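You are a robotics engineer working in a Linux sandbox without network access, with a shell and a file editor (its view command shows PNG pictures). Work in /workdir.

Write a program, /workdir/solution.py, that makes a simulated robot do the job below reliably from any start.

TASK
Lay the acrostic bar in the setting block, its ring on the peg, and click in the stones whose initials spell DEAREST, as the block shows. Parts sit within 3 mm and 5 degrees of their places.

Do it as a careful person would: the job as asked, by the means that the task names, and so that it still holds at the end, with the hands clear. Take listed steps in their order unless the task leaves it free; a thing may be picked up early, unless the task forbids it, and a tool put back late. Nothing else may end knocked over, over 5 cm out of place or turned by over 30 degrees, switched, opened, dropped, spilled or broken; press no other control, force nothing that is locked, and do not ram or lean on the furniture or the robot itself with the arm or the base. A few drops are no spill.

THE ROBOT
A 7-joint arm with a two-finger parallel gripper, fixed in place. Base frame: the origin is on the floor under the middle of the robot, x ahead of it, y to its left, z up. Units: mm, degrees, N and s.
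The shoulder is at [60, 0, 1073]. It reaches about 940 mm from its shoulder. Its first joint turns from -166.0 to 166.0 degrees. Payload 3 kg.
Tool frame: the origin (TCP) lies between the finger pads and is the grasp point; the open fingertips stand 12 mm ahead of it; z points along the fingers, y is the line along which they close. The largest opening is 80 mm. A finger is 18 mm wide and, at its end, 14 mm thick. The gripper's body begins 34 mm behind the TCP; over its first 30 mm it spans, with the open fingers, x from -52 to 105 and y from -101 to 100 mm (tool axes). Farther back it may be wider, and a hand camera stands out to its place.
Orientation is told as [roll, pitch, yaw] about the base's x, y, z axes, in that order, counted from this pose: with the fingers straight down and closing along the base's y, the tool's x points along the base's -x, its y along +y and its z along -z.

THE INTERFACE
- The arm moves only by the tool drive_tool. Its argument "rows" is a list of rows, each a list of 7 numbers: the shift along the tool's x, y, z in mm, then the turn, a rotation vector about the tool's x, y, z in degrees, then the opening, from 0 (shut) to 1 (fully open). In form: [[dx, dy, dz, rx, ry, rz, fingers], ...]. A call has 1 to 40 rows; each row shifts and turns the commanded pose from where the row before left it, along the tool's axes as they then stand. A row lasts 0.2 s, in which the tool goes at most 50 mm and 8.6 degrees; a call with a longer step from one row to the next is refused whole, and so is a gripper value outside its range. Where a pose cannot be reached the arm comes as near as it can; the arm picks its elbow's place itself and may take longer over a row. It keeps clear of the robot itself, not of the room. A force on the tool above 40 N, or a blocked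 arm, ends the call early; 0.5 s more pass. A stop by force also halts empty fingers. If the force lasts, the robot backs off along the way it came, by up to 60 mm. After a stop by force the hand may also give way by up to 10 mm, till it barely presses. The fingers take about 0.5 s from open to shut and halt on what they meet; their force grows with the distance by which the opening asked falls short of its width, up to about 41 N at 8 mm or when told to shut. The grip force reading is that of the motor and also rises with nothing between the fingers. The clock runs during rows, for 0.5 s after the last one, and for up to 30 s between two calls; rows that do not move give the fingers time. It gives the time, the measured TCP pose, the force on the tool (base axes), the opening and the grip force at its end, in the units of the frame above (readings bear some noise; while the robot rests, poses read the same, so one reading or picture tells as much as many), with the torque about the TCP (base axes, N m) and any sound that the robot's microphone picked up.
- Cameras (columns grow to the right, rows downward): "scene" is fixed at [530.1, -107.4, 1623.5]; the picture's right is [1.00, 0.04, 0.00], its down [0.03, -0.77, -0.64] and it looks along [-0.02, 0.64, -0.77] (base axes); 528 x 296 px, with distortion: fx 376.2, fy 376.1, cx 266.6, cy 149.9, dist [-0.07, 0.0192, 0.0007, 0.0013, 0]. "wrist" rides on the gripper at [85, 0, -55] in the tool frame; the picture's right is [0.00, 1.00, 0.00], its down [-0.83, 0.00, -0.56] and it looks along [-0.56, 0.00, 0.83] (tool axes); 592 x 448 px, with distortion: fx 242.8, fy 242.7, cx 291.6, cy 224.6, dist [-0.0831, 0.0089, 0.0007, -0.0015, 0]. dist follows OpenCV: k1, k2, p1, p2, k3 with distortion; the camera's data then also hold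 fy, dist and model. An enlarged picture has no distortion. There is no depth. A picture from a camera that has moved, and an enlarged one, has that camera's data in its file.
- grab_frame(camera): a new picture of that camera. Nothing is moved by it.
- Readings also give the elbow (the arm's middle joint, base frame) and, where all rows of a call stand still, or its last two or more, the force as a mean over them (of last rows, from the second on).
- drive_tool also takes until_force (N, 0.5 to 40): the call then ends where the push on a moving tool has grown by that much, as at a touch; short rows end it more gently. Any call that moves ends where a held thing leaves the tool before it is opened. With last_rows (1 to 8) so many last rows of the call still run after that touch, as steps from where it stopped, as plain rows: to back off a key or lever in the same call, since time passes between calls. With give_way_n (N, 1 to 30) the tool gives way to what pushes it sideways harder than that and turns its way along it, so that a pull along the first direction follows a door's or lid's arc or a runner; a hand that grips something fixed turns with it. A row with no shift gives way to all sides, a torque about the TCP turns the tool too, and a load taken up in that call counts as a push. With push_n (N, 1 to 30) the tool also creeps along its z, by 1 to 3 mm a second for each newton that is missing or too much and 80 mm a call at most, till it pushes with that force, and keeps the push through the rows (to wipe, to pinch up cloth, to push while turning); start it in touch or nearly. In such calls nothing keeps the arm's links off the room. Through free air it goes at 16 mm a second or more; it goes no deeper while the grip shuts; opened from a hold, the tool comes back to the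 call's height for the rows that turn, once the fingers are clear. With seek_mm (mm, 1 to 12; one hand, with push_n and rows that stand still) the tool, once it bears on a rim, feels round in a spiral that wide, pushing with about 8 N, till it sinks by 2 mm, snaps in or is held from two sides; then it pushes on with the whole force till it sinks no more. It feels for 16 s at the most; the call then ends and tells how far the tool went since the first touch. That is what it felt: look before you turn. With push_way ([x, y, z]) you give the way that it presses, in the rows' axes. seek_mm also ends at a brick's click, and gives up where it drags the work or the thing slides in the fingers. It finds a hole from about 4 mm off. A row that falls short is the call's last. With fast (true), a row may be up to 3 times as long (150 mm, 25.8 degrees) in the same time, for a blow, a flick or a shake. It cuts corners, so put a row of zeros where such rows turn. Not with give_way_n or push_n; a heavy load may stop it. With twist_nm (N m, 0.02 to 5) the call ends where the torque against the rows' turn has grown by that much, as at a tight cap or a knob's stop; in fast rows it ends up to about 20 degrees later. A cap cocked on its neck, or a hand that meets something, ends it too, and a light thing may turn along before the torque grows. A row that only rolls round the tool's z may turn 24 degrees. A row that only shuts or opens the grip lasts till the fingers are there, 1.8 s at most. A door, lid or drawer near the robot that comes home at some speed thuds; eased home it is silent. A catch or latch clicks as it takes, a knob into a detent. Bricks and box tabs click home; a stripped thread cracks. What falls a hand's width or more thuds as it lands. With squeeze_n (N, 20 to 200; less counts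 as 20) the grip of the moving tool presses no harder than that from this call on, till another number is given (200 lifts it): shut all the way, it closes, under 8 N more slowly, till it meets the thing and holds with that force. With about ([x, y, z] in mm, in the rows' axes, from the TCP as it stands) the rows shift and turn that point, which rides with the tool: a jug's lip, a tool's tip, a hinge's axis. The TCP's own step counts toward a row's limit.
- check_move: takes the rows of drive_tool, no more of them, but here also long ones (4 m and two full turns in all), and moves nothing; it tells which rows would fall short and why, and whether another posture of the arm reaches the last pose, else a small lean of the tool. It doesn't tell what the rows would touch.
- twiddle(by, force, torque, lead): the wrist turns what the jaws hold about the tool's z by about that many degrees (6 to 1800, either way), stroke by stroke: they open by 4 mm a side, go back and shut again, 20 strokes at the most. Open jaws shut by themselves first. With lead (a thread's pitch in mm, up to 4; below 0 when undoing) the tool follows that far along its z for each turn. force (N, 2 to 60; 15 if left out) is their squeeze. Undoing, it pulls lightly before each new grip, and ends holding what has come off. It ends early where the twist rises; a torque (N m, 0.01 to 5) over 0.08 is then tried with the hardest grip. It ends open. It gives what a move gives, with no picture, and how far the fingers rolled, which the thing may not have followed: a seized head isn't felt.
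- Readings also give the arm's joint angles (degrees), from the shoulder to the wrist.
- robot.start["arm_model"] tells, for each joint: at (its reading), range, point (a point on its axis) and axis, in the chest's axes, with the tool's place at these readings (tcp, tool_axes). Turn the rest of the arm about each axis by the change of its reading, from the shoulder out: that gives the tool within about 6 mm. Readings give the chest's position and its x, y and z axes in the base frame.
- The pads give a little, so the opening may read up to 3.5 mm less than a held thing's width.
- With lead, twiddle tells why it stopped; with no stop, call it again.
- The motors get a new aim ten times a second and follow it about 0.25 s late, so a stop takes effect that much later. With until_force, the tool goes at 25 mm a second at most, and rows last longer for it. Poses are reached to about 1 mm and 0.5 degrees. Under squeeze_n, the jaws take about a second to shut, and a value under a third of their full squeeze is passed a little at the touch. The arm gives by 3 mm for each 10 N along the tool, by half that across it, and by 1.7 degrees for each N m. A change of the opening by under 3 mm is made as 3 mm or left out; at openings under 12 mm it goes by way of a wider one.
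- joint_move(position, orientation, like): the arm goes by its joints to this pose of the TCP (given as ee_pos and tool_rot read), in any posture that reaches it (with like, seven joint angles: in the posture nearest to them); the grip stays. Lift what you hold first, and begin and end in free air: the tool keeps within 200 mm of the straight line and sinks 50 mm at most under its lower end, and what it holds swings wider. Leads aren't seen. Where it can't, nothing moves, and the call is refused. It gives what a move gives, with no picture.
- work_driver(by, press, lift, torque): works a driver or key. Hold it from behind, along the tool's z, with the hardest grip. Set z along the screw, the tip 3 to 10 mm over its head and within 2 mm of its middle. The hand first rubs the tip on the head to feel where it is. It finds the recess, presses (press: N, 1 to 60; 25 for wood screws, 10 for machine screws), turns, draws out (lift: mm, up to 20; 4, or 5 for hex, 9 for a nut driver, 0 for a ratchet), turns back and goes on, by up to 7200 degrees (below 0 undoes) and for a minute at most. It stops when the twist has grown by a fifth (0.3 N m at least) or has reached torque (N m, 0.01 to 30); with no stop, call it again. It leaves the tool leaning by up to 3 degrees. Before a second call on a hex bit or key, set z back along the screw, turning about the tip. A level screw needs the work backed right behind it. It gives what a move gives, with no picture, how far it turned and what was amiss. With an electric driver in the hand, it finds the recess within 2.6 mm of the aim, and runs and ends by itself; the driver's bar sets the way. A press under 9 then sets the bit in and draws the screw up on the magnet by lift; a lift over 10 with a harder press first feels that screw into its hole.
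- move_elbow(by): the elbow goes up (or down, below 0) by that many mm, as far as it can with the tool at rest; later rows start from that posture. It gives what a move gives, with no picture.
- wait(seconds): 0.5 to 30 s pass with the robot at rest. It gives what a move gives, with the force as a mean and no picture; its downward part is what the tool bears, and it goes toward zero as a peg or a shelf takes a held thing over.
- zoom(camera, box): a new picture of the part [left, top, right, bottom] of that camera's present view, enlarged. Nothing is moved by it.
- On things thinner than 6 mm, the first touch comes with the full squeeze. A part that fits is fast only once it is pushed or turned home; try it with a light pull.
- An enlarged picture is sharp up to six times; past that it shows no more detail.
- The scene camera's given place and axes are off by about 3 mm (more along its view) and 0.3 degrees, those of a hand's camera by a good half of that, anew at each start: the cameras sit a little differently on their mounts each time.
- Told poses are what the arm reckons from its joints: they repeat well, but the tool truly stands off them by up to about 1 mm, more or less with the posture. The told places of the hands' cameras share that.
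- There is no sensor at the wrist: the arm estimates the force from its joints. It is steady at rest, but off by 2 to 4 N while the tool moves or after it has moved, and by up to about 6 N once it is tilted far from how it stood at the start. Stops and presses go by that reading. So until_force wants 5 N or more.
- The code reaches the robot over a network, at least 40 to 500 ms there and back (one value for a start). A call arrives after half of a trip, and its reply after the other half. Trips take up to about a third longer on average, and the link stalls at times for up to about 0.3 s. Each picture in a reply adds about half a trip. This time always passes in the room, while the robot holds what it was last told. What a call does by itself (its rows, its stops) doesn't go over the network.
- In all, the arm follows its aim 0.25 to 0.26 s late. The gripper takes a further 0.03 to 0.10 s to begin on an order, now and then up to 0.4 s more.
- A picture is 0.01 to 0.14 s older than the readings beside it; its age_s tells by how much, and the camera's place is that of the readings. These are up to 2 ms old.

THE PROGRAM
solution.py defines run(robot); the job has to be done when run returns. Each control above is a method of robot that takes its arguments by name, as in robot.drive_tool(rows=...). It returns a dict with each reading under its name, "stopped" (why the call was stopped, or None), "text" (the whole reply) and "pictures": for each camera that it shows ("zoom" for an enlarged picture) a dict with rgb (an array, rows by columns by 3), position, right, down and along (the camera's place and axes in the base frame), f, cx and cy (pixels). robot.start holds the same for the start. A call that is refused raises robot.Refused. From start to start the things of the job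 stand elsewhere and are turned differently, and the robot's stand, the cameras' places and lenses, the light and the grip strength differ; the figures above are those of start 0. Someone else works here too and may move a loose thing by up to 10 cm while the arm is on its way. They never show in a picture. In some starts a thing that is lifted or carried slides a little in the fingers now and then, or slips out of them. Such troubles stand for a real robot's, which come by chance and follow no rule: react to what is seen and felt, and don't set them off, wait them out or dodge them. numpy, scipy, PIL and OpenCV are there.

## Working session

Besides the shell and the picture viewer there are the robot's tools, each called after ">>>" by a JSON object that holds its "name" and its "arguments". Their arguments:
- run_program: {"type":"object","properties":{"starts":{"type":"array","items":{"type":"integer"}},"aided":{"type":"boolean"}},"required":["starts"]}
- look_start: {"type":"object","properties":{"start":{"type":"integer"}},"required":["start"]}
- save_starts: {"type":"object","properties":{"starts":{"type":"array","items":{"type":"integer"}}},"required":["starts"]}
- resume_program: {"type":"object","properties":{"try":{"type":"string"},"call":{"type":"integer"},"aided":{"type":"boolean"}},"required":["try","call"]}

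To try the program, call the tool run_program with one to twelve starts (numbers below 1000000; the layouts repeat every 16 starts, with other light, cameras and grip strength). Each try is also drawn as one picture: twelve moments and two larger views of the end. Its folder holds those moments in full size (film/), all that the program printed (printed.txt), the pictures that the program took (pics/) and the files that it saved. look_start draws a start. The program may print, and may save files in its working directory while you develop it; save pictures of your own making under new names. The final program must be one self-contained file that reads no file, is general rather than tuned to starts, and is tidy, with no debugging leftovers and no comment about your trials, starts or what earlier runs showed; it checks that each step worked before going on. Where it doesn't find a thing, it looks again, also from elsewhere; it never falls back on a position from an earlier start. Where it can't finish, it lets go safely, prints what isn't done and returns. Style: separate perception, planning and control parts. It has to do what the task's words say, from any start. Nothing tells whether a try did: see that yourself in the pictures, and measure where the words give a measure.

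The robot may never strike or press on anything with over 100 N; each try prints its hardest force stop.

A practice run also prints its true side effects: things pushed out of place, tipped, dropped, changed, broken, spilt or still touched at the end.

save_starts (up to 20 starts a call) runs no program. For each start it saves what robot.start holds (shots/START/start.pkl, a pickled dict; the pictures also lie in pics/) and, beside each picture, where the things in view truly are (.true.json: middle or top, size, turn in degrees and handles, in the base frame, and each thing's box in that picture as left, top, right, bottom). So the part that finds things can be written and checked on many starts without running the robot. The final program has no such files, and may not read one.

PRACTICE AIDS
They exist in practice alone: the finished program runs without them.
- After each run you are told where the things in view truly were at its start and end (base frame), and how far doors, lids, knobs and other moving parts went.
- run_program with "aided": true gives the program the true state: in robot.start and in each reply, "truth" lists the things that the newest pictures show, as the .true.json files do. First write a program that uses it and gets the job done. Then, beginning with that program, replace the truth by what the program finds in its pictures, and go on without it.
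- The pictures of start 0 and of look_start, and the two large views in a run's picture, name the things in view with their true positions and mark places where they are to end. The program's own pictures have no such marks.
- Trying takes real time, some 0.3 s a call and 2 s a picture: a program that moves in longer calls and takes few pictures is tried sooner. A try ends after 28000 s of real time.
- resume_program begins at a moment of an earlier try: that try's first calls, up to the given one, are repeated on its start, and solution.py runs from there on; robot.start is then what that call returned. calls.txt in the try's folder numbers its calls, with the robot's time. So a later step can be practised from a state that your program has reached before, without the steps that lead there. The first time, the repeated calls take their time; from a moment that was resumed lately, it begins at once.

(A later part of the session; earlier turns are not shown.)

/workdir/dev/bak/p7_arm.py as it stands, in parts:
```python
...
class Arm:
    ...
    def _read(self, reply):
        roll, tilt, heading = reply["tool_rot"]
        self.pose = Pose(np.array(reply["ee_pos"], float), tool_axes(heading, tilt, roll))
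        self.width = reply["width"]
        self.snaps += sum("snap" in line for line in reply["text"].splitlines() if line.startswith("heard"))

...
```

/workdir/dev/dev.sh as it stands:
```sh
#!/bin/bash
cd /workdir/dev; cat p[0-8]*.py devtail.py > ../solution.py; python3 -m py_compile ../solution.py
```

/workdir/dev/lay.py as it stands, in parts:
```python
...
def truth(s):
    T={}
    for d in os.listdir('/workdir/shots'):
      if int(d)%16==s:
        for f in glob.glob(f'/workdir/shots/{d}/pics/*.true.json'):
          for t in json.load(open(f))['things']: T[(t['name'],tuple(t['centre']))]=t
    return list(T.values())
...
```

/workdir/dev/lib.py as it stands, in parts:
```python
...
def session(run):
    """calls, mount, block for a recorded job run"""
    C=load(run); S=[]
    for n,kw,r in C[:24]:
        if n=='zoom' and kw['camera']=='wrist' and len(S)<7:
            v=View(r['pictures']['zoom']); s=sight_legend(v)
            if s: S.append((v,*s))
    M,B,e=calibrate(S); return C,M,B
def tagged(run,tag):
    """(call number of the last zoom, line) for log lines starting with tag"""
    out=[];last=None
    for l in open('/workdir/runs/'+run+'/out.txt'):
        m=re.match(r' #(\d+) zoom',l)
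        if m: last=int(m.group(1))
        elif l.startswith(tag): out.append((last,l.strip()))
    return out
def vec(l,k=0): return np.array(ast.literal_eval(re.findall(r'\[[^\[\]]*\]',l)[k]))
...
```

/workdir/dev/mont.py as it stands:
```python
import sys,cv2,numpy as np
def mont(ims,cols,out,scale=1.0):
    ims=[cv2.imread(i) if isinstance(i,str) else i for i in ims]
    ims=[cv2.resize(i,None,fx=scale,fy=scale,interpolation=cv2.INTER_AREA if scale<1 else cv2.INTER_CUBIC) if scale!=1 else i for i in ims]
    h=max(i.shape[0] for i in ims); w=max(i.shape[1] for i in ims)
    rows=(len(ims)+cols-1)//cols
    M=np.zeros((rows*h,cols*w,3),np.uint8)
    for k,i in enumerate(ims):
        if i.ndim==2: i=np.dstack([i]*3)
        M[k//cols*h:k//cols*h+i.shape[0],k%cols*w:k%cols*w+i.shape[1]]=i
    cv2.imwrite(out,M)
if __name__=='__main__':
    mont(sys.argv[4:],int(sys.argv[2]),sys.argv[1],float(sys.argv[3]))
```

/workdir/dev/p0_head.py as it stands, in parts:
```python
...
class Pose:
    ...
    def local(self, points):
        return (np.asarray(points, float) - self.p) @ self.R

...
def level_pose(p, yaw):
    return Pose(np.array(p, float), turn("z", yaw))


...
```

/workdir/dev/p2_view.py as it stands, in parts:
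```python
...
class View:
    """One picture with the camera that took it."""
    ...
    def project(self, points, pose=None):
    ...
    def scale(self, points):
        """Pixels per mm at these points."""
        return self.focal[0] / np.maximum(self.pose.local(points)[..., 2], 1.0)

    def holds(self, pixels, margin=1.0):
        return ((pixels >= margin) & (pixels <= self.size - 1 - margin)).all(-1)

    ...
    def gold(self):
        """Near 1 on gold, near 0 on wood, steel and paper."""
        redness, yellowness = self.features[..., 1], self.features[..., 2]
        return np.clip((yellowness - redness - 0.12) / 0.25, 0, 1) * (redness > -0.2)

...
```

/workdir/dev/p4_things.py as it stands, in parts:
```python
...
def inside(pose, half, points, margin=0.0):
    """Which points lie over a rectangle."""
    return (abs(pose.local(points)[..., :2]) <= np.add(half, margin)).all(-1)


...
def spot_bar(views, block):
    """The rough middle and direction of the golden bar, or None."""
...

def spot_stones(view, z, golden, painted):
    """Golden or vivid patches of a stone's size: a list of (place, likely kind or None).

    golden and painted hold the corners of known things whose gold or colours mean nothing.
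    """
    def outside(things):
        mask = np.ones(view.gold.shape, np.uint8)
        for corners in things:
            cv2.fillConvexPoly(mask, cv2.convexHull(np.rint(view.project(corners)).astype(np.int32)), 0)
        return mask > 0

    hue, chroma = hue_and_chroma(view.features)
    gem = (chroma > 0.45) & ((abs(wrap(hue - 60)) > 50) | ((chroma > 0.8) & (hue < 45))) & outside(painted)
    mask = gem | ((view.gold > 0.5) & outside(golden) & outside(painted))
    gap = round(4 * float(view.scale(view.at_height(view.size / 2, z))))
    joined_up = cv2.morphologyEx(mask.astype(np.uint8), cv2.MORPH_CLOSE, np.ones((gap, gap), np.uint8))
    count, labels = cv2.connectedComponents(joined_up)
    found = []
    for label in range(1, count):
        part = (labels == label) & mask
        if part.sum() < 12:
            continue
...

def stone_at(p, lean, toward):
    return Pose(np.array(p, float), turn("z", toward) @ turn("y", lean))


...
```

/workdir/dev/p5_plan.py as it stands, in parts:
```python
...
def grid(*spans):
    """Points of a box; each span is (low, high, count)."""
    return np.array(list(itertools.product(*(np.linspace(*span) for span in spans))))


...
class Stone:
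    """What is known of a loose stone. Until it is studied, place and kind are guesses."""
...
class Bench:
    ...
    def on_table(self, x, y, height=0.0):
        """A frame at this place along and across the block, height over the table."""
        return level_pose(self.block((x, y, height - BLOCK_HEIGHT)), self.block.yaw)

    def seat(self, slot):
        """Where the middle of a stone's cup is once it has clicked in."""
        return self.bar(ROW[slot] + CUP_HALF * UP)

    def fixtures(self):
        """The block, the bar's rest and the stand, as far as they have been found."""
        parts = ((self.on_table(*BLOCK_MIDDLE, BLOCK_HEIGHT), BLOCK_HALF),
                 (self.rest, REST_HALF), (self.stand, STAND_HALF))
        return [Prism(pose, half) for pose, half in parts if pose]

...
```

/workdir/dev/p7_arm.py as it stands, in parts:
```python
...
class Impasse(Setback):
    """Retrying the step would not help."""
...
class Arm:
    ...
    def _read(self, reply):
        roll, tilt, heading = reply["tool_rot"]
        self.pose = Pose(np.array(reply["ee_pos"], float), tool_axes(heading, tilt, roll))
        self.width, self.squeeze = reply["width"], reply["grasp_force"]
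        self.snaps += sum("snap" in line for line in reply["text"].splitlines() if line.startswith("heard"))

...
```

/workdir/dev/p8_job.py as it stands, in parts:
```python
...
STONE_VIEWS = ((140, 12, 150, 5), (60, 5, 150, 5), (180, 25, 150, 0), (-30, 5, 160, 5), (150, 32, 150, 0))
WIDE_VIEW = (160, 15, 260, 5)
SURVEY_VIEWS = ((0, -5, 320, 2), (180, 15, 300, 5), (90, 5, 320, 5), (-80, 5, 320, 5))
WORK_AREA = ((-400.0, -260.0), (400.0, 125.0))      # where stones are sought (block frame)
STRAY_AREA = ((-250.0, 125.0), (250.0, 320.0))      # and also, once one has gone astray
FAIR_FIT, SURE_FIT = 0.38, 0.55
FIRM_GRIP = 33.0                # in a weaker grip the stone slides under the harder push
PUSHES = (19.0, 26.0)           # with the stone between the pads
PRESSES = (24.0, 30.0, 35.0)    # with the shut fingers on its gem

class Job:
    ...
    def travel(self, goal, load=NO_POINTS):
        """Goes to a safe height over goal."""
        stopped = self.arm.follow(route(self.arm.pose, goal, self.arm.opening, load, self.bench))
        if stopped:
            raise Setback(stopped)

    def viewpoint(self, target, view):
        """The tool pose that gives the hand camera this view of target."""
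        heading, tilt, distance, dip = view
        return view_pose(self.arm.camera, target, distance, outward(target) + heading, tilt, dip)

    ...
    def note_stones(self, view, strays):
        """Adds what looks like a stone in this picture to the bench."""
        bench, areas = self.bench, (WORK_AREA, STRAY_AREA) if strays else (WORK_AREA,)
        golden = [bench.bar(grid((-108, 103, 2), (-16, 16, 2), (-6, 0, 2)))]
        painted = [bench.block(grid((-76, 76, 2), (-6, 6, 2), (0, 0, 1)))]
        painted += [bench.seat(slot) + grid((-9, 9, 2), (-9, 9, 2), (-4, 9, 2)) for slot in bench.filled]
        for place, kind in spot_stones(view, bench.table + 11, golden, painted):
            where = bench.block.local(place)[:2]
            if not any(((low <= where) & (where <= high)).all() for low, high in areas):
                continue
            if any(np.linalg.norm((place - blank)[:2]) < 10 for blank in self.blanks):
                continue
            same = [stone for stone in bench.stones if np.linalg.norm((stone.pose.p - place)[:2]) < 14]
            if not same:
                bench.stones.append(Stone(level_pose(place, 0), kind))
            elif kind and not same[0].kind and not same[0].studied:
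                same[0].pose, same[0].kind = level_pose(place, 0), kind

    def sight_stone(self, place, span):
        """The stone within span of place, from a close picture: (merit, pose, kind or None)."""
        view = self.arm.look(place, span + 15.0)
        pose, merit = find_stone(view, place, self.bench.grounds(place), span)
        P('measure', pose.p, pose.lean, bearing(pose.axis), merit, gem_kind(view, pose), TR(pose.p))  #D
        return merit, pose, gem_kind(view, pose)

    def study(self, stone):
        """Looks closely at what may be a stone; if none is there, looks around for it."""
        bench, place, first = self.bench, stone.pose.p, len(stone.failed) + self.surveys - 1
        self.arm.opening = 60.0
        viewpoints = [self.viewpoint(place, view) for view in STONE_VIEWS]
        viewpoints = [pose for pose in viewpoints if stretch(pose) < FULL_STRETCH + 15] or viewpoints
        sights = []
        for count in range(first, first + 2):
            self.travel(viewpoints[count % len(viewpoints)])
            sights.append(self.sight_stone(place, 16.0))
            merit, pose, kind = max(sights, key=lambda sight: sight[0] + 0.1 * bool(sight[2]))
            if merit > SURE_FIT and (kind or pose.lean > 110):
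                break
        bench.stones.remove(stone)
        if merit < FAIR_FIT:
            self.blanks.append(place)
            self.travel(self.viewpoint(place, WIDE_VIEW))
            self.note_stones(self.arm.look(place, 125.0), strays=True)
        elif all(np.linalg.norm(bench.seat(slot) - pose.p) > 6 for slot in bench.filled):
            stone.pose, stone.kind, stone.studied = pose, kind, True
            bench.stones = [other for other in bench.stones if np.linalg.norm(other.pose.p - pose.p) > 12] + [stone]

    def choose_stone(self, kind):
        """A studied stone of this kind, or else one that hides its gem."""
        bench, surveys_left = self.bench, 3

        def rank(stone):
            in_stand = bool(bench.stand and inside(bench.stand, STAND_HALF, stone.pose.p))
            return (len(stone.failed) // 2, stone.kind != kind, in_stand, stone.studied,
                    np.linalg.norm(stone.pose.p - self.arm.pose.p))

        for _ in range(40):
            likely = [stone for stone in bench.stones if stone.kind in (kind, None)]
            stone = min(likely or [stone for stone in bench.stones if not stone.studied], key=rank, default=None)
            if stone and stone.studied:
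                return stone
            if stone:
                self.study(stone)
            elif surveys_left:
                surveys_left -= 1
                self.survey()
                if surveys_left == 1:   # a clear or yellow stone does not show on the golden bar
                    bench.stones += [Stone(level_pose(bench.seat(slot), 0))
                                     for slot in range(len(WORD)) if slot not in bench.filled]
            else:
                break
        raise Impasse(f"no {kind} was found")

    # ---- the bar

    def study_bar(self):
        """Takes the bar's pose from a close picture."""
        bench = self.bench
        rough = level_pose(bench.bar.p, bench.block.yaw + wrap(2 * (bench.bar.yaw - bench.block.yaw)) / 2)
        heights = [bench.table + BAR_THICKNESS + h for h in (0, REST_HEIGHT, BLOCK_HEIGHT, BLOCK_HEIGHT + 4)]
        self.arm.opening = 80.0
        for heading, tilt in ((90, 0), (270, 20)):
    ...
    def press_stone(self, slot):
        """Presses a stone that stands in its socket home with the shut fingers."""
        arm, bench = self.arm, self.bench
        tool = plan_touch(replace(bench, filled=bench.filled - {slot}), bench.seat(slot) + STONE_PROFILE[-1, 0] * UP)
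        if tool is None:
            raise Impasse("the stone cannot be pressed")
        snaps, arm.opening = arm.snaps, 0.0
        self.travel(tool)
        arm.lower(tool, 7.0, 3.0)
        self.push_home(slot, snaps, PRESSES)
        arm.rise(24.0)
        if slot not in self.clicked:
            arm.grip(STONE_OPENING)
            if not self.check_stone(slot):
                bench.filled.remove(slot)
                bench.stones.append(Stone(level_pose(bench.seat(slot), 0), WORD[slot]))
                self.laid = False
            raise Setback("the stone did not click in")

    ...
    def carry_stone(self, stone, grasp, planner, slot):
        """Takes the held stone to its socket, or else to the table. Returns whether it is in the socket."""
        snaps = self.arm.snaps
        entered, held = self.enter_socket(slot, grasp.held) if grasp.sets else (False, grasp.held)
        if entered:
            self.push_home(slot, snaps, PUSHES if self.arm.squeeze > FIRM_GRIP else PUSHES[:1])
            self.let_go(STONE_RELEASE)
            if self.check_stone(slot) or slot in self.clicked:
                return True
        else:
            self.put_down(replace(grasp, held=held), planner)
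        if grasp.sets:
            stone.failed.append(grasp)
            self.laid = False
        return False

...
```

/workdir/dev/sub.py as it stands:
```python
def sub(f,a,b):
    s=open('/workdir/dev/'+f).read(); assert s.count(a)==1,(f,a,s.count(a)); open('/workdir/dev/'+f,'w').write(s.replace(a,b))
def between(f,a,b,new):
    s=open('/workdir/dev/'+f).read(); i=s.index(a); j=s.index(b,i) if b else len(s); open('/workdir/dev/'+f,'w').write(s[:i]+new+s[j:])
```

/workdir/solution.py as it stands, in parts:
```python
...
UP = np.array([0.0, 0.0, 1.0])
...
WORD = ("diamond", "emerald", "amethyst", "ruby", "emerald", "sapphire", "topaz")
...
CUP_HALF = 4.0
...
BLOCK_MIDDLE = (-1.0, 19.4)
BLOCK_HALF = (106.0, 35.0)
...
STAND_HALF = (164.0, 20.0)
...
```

```bash
cd /workdir/dev; cat > b12.py <<'E'
from lay import *
import collections
def stones_of(l):
    S=[]
    for t in truth(l):
        if t['name'].endswith(' stone') and not any(n==t['name'] and np.linalg.norm(np.array(t['centre'])-c)<5 for n,c in S): S.append((t['name'],np.array(t['centre'],float)))
    return S
for f in sorted(glob.glob(sys.argv[1])):
    run=f.split('/')[-2]; s=int(run.split('start')[1]); L=open(f).read().split('\n')
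    c=[l for l in L if l.startswith('calib')][0]; B=level_pose(vec(c,1),float(c.split(']')[-1].split()[0]))
    sv=[l for l in L if l.startswith('survey')][0]; F=ast.literal_eval(sv[7:sv.index(')] ')+2])
    T=[(n[:-6],B.local(c)[:2]) for n,c in stones_of(s%16)]
    miss=[(n,p.round().tolist()) for n,p in T if min(np.linalg.norm(p-q) for k,q in F)>14]
    wrong=[(n,k) for n,p in T for k,q in F if np.linalg.norm(p-q)<14 and k and k!=n]
    false=[(k,q) for k,q in F if min(np.linalg.norm(p-q) for n,p in T)>14]
    if len(miss)<6 and (miss or wrong or false): print(run,len(T),'miss',miss,'wrong',wrong,'false',false)
E
python3 b12.py '/workdir/runs/01[348]_*/out.txt' | cut -c1-220
```

```text
013_start196 8 miss [] wrong [] false [(None, [-108.0, -121.0])]
013_start199 7 miss [] wrong [] false [(None, [-109.0, -113.0]), ('coral', [71.0, -107.0])]
014_start208 7 miss [] wrong [] false [(None, [-108.0, -120.0]), (None, [-59.0, -49.0]), (None, [72.0, -120.0])]
014_start212 8 miss [] wrong [] false [(None, [-108.0, -120.0]), (None, [-130.0, -44.0])]
014_start215 7 miss [] wrong [] false [(None, [-108.0, -113.0]), (None, [73.0, -108.0])]
018_start224 7 miss [] wrong [] false [(None, [-109.0, -120.0]), (None, [73.0, -121.0])]
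018_start225 9 miss [('diamond', [233.0, -128.0])] wrong [] false [(None, [-79.0, -33.0])]
018_start228 8 miss [] wrong [] false [(None, [-109.0, -119.0]), (None, [-122.0, -44.0])]
018_start229 9 miss [] wrong [] false [(None, [-57.0, -34.0])]
018_start231 7 miss [] wrong [] false [(None, [-108.0, -113.0]), (None, [72.0, -112.0])]
```

```bash
cd /workdir/dev; python3 - <<'E'
from lib import *
run='018_start225'; C,M,B=session(run)
i=tagged(run,'survey')[0][0]
Z=[k for k in range(i+1) if C[k][0]=='zoom'][-8:]
p=B((233,-128,-8)); ims=[]
for k in Z:
    v=View(C[k][2]['pictures']['zoom'],M); c=v.project(p)
    if v.holds(c):
        g=lambda a:cv2.resize(cv2.getRectSubPix(a,(81,81),(float(c[0]),float(c[1]))),None,fx=4,fy=4,interpolation=cv2.INTER_CUBIC)
        ims+=[v.rgb[:,:,::-1],g(v.rgb)[:,:,::-1],g((v.gold*255).astype(np.uint8))]; print(k,c,v.scale(p),(cv2.getRectSubPix(v.gold.astype(np.float32),(41,41),(float(c[0]),float(c[1])))>0.5).sum()/v.scale(p)**2)
mont(ims,3,'/workdir/tmp/m.png',0.8)
E
```

```text
25 [  8.45656914 286.47297923] 1.9550449030119268 65.14571782873593
28 [340.04576271 285.46894297] 1.9525978850451833 16.523989879637263
```

View /workdir/tmp/m.png

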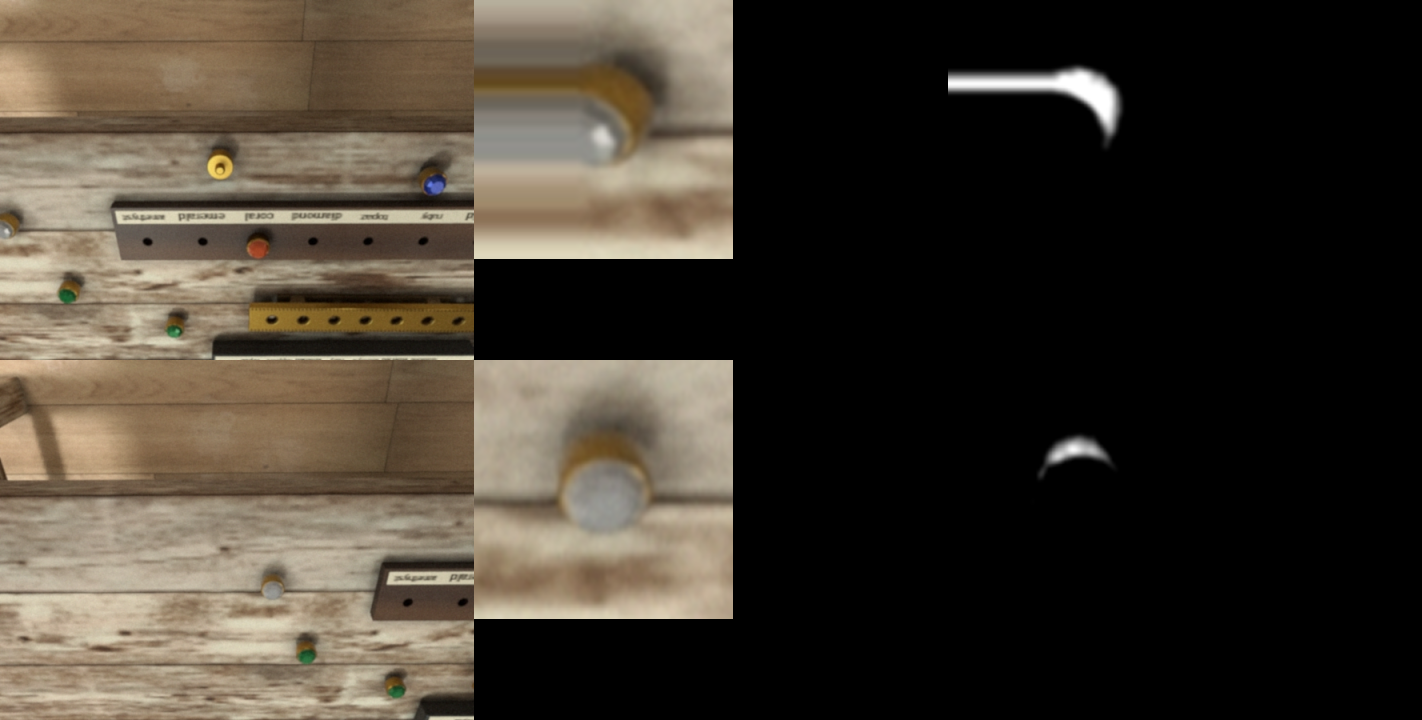

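```bash
cd /workdir/dev; cat > b13.py <<'E'
from lay import *
import lib,inspect
src=open('p4_things.py').read(); src=src[src.index('def spot_stones'):src.index('def stone_at')]
def stones_of(l):
    S=[]
    for t in truth(l):
        if t['name'].endswith(' stone') and not any(n==t['name'] and np.linalg.norm(np.array(t['centre'])-c)<5 for n,c in S): S.append((t['name'],np.array(t['centre'],float)))
    return S
fs={}
for th in (0.5,0.4,0.3,0.2):
    g=dict(vars(lib)); exec(src.replace('view.gold > 0.5','view.gold > %g'%th),g); fs[th]=g['spot_stones']
tot={th:[0,0,0,0] for th in fs}
for f in sorted(glob.glob('/workdir/runs/01[348]_*/out.txt')):
    run=f.split('/')[-2]; s=int(run.split('start')[1])
    if s==220: continue
    C,M,B=session(run); i=tagged(run,'survey')[0][0]; Z=[k for k in range(i+1) if C[k][0]=='zoom'][-8:]
    views=[View(C[k][2]['pictures']['zoom'],M) for k in Z]; bar=spot_bar(views,B)
    T=[B.local(c)[:2] for n,c in stones_of(s%16) if n[:3] not in ('jet','cor')]
    for th,fn in fs.items():
        F=[B.local(p)[:2] for v in views for p,k in fn(v,B.p[2]-7,[bar(grid((-108,103,2),(-16,16,2),(-6,0,2)))],[B(grid((-76,76,2),(-6,6,2),(0,0,1)))])]
        F=[q for q in F if abs(q[0])<400 and -260<q[1]<125]
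        hits=[sum(np.linalg.norm(p-q)<14 for q in F) for p in T]
        false=[q for q in F if min(np.linalg.norm(p-q) for p in T+[np.array([-108,-117]),np.array([72,-117])])>16]
        tot[th][0]+=hits.count(0); tot[th][1]+=sum(hits); tot[th][2]+=len(false); tot[th][3]=max(tot[th][3],len(false))
print(tot)
E
python3 b13.py; cd ..; grep -h "until_force': \(24\|30\|35\)" runs/01[4-8]_*/out.txt | awk '{f=($0~/24.0}/)?24:($0~/30.0}/)?30:35; print f, ($0~/snap/)?"snap":"-", ($0~/passed/)?"LIMIT":""}' | sort | uniq -c
```

```text
{0.5: [1, np.int64(497), 5, 1], 0.4: [0, np.int64(497), 12, 3], 0.3: [0, np.int64(496), 12, 3], 0.2: [0, np.int64(496), 13, 2]}
     30 24 snap 
```

```bash
cd /workdir/dev; python3 - <<'E'
from sub import *
sub('p4_things.py','view.gold > 0.5','view.gold > 0.35')
J='p8_job.py'
sub(J,'''FIRM_GRIP = 33.0                # in a weaker grip the stone slides under the harder push
PUSHES = (19.0, 26.0)           # with the stone between the pads
''','''PUSHES = (19.0,)                # with the stone between the pads, where a harder push lets it slide
''')
sub(J,'PUSHES if self.arm.squeeze > FIRM_GRIP else PUSHES[:1]','PUSHES')
sub('p7_arm.py','self.width, self.squeeze = reply["width"], reply["grasp_force"]','self.width = reply["width"]')
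between(J,'    def choose_stone','    # ---- the bar','''    def search_bar(self):
        """Looks for stones on the golden bar, where only their shape gives them away."""
        bench = self.bench
        self.arm.opening = 80.0
        self.travel(self.viewpoint(bench.bar.p, BAR_VIEW))
        places = [bench.seat(slot) for slot in range(len(WORD)) if slot not in bench.filled]
        for place in places + list(bench.bar([(-92.0, 0.0, CUP_HALF), (88.0, 0.0, CUP_HALF)])):
            merit, pose, _ = self.sight_stone(place + 4.0 * UP, 14.0)
            if merit > FAIR_FIT and not bench.is_seated(pose.p):
                bench.note_stone(pose.p, None)

    def choose_stone(self, kind):
        """The studied stone to handle next: one astray on the block, of this kind, or hiding its gem."""
        bench, searches = self.bench, [self.search_bar, self.survey] * 3

        def rank(stone):
            in_stand = bool(bench.stand and inside(bench.stand, STAND_HALF, stone.pose.p))
            return (len(stone.failed) // 2, stone.kind != kind, in_stand, stone.studied,
                    np.linalg.norm(stone.pose.p - self.arm.pose.p))

        for _ in range(60):
            astray = [stone for stone in bench.stones if bench.is_on_block(stone.pose.p) and len(stone.failed) < 6]
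            likely = [stone for stone in bench.stones if stone.kind in (kind, None)]
            unsure = [stone for stone in bench.stones if not stone.studied]
            stone = min(astray or likely or unsure, key=rank, default=None)
            if stone and stone.studied:
                return stone
            if stone:
                self.study(stone)
            elif searches:
                searches.pop(0)()
            else:
                break
        raise Impasse(f"no {kind} was found")

''')
sub(J,'''            if any(np.linalg.norm((place - blank)[:2]) < 10 for blank in self.blanks):
                continue
            same = [stone for stone in bench.stones if np.linalg.norm((stone.pose.p - place)[:2]) < 14]
            if not same:
                bench.stones.append(Stone(level_pose(place, 0), kind))
            elif kind and not same[0].kind and not same[0].studied:
                same[0].pose, same[0].kind = level_pose(place, 0), kind
''','''            if all(np.linalg.norm((place - blank)[:2]) > 10 for blank in self.blanks):
                bench.note_stone(place, kind)
''')
sub(J,'''elif all(np.linalg.norm(bench.seat(slot) - pose.p) > 6 for slot in bench.filled):''','''elif not bench.is_seated(pose.p):''')
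sub(J,'''                bench.stones.append(Stone(level_pose(bench.seat(slot), 0), WORD[slot]))
''','''                bench.note_stone(bench.seat(slot), WORD[slot])
''')
sub(J,'WIDE_VIEW = (160, 15, 260, 5)\n','WIDE_VIEW = (160, 15, 260, 5)\nBAR_VIEW = (170, 25, 190, 0)\n')
sub('p5_plan.py','''    def fixtures(self):''','''    def is_seated(self, place):
        """Whether place is that of a stone which has been set."""
        return any(np.linalg.norm(self.seat(slot) - place) < 6 for slot in self.filled)

    def is_on_block(self, place):
        return bool(inside(self.on_table(*BLOCK_MIDDLE), BLOCK_HALF, place))

    def note_stone(self, place, kind):
        """Adds a stone that may lie at place, unless it is known."""
        same = [stone for stone in self.stones if np.linalg.norm((stone.pose.p - place)[:2]) < 14]
        if not same:
            self.stones.append(Stone(level_pose(place, 0), kind))
        elif kind and not same[0].kind and not same[0].studied:
            same[0].pose, same[0].kind = level_pose(place, 0), kind

    def fixtures(self):''')
E
./dev.sh; echo 'PRESET={0,1}' >> ../solution.py; grep -n 'left the tool' ../runs/018_start226/out.txt | head -1 | cut -c1-30
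```

```text
128: #96 26  [652.3, 532.8, 82
```

```bash
cd /workdir/dev && tail -5 ../solution.py && wc -l p*.py && cat dev.sh final.sh && cat devtail.py
```

```text
_fb = Job.find_block
def _find_block(self):
    _fb(self); self.bench.filled |= PRESET; self.clicked |= PRESET
Job.find_block = _find_block
PRESET={0,1}
  100 p0_head.py
  145 p1_models.py
  191 p2_view.py
   95 p3_block.py
  216 p4_things.py
  198 p5_plan.py
  205 p6_grasp.py
  111 p7_arm.py
  533 p8_job.py
 1794 total
#!/bin/bash
cd /workdir/dev; cat p[0-8]*.py devtail.py > ../solution.py; python3 -m py_compile ../solution.py
#!/bin/bash
cd /workdir/dev; cat p[0-8]*.py | grep -v '#D$' > ../solution.py; python3 -m py_compile ../solution.py

import pickle, builtins, traceback, time
_out = open('out.txt', 'w')
def P(*a):
    builtins.print(*[np.round(x, 2).tolist() if isinstance(x, np.ndarray) else round(x, 2) if isinstance(x, float) else x for x in a], file=_out, flush=True)
class Recorder:
    def __init__(self, robot):
        global _rec; _rec = self; self._r = robot; self.start = robot.start; self.Refused = robot.Refused; self.n = 0
        self._f = open('calls.pkl', 'wb'); self._put('start', {}, robot.start); self.truth = robot.start.get('truth')
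    def _put(self, name, kw, r):
        r = dict(r); r['pictures'] = {k: dict(v, rgb=cv2.imencode('.png', v['rgb'])[1]) for k, v in r.get('pictures', {}).items()}
        pickle.dump((name, kw, r), self._f); self._f.flush()
    def __getattr__(self, name):
        def call(**kw):
            r = getattr(self._r, name)(**kw); self.n += 1; self._put(name, kw, r)
            if r.get('truth'): self.truth = r['truth']
            if 'ee_pos' in r:
                extra = [l for l in r['text'].split('\n') if not l.startswith(('t:', 'ee_pos', 'tool_rot', 'wrist_force', 'moment', 'width', 'grasp_force', 'joint', 'elbow', 'chest', 'mean force', 'stops so far'))]
                P(' #%d' % self.n, len(kw.get('rows', [])), {k: v for k, v in kw.items() if k != 'rows'} or '', r['ee_pos'], r['tool_rot'], 'w', r['width'], r['grasp_force'], 'F', r['wrist_force'], 't', r['t'], extra or '')
            else:
                P(' #%d' % self.n, name)
            return r
        return call
def TR(p, name='stone'):
    T=[t for t in (_rec.truth or []) if name in t['name'] and 'stand' not in t['name'] and 'rest' not in t['name']]
    T.sort(key=lambda t:np.linalg.norm(np.array(t['centre'])-p))
    return (T[0]['name'][:5],T[0]['centre'],T[0]['tilt'],T[0]['yaw']) if T else None
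PRESET = set()
_fb = Job.find_block
def _find_block(self):
    _fb(self); self.bench.filled |= PRESET; self.clicked |= PRESET
Job.find_block = _find_block
```

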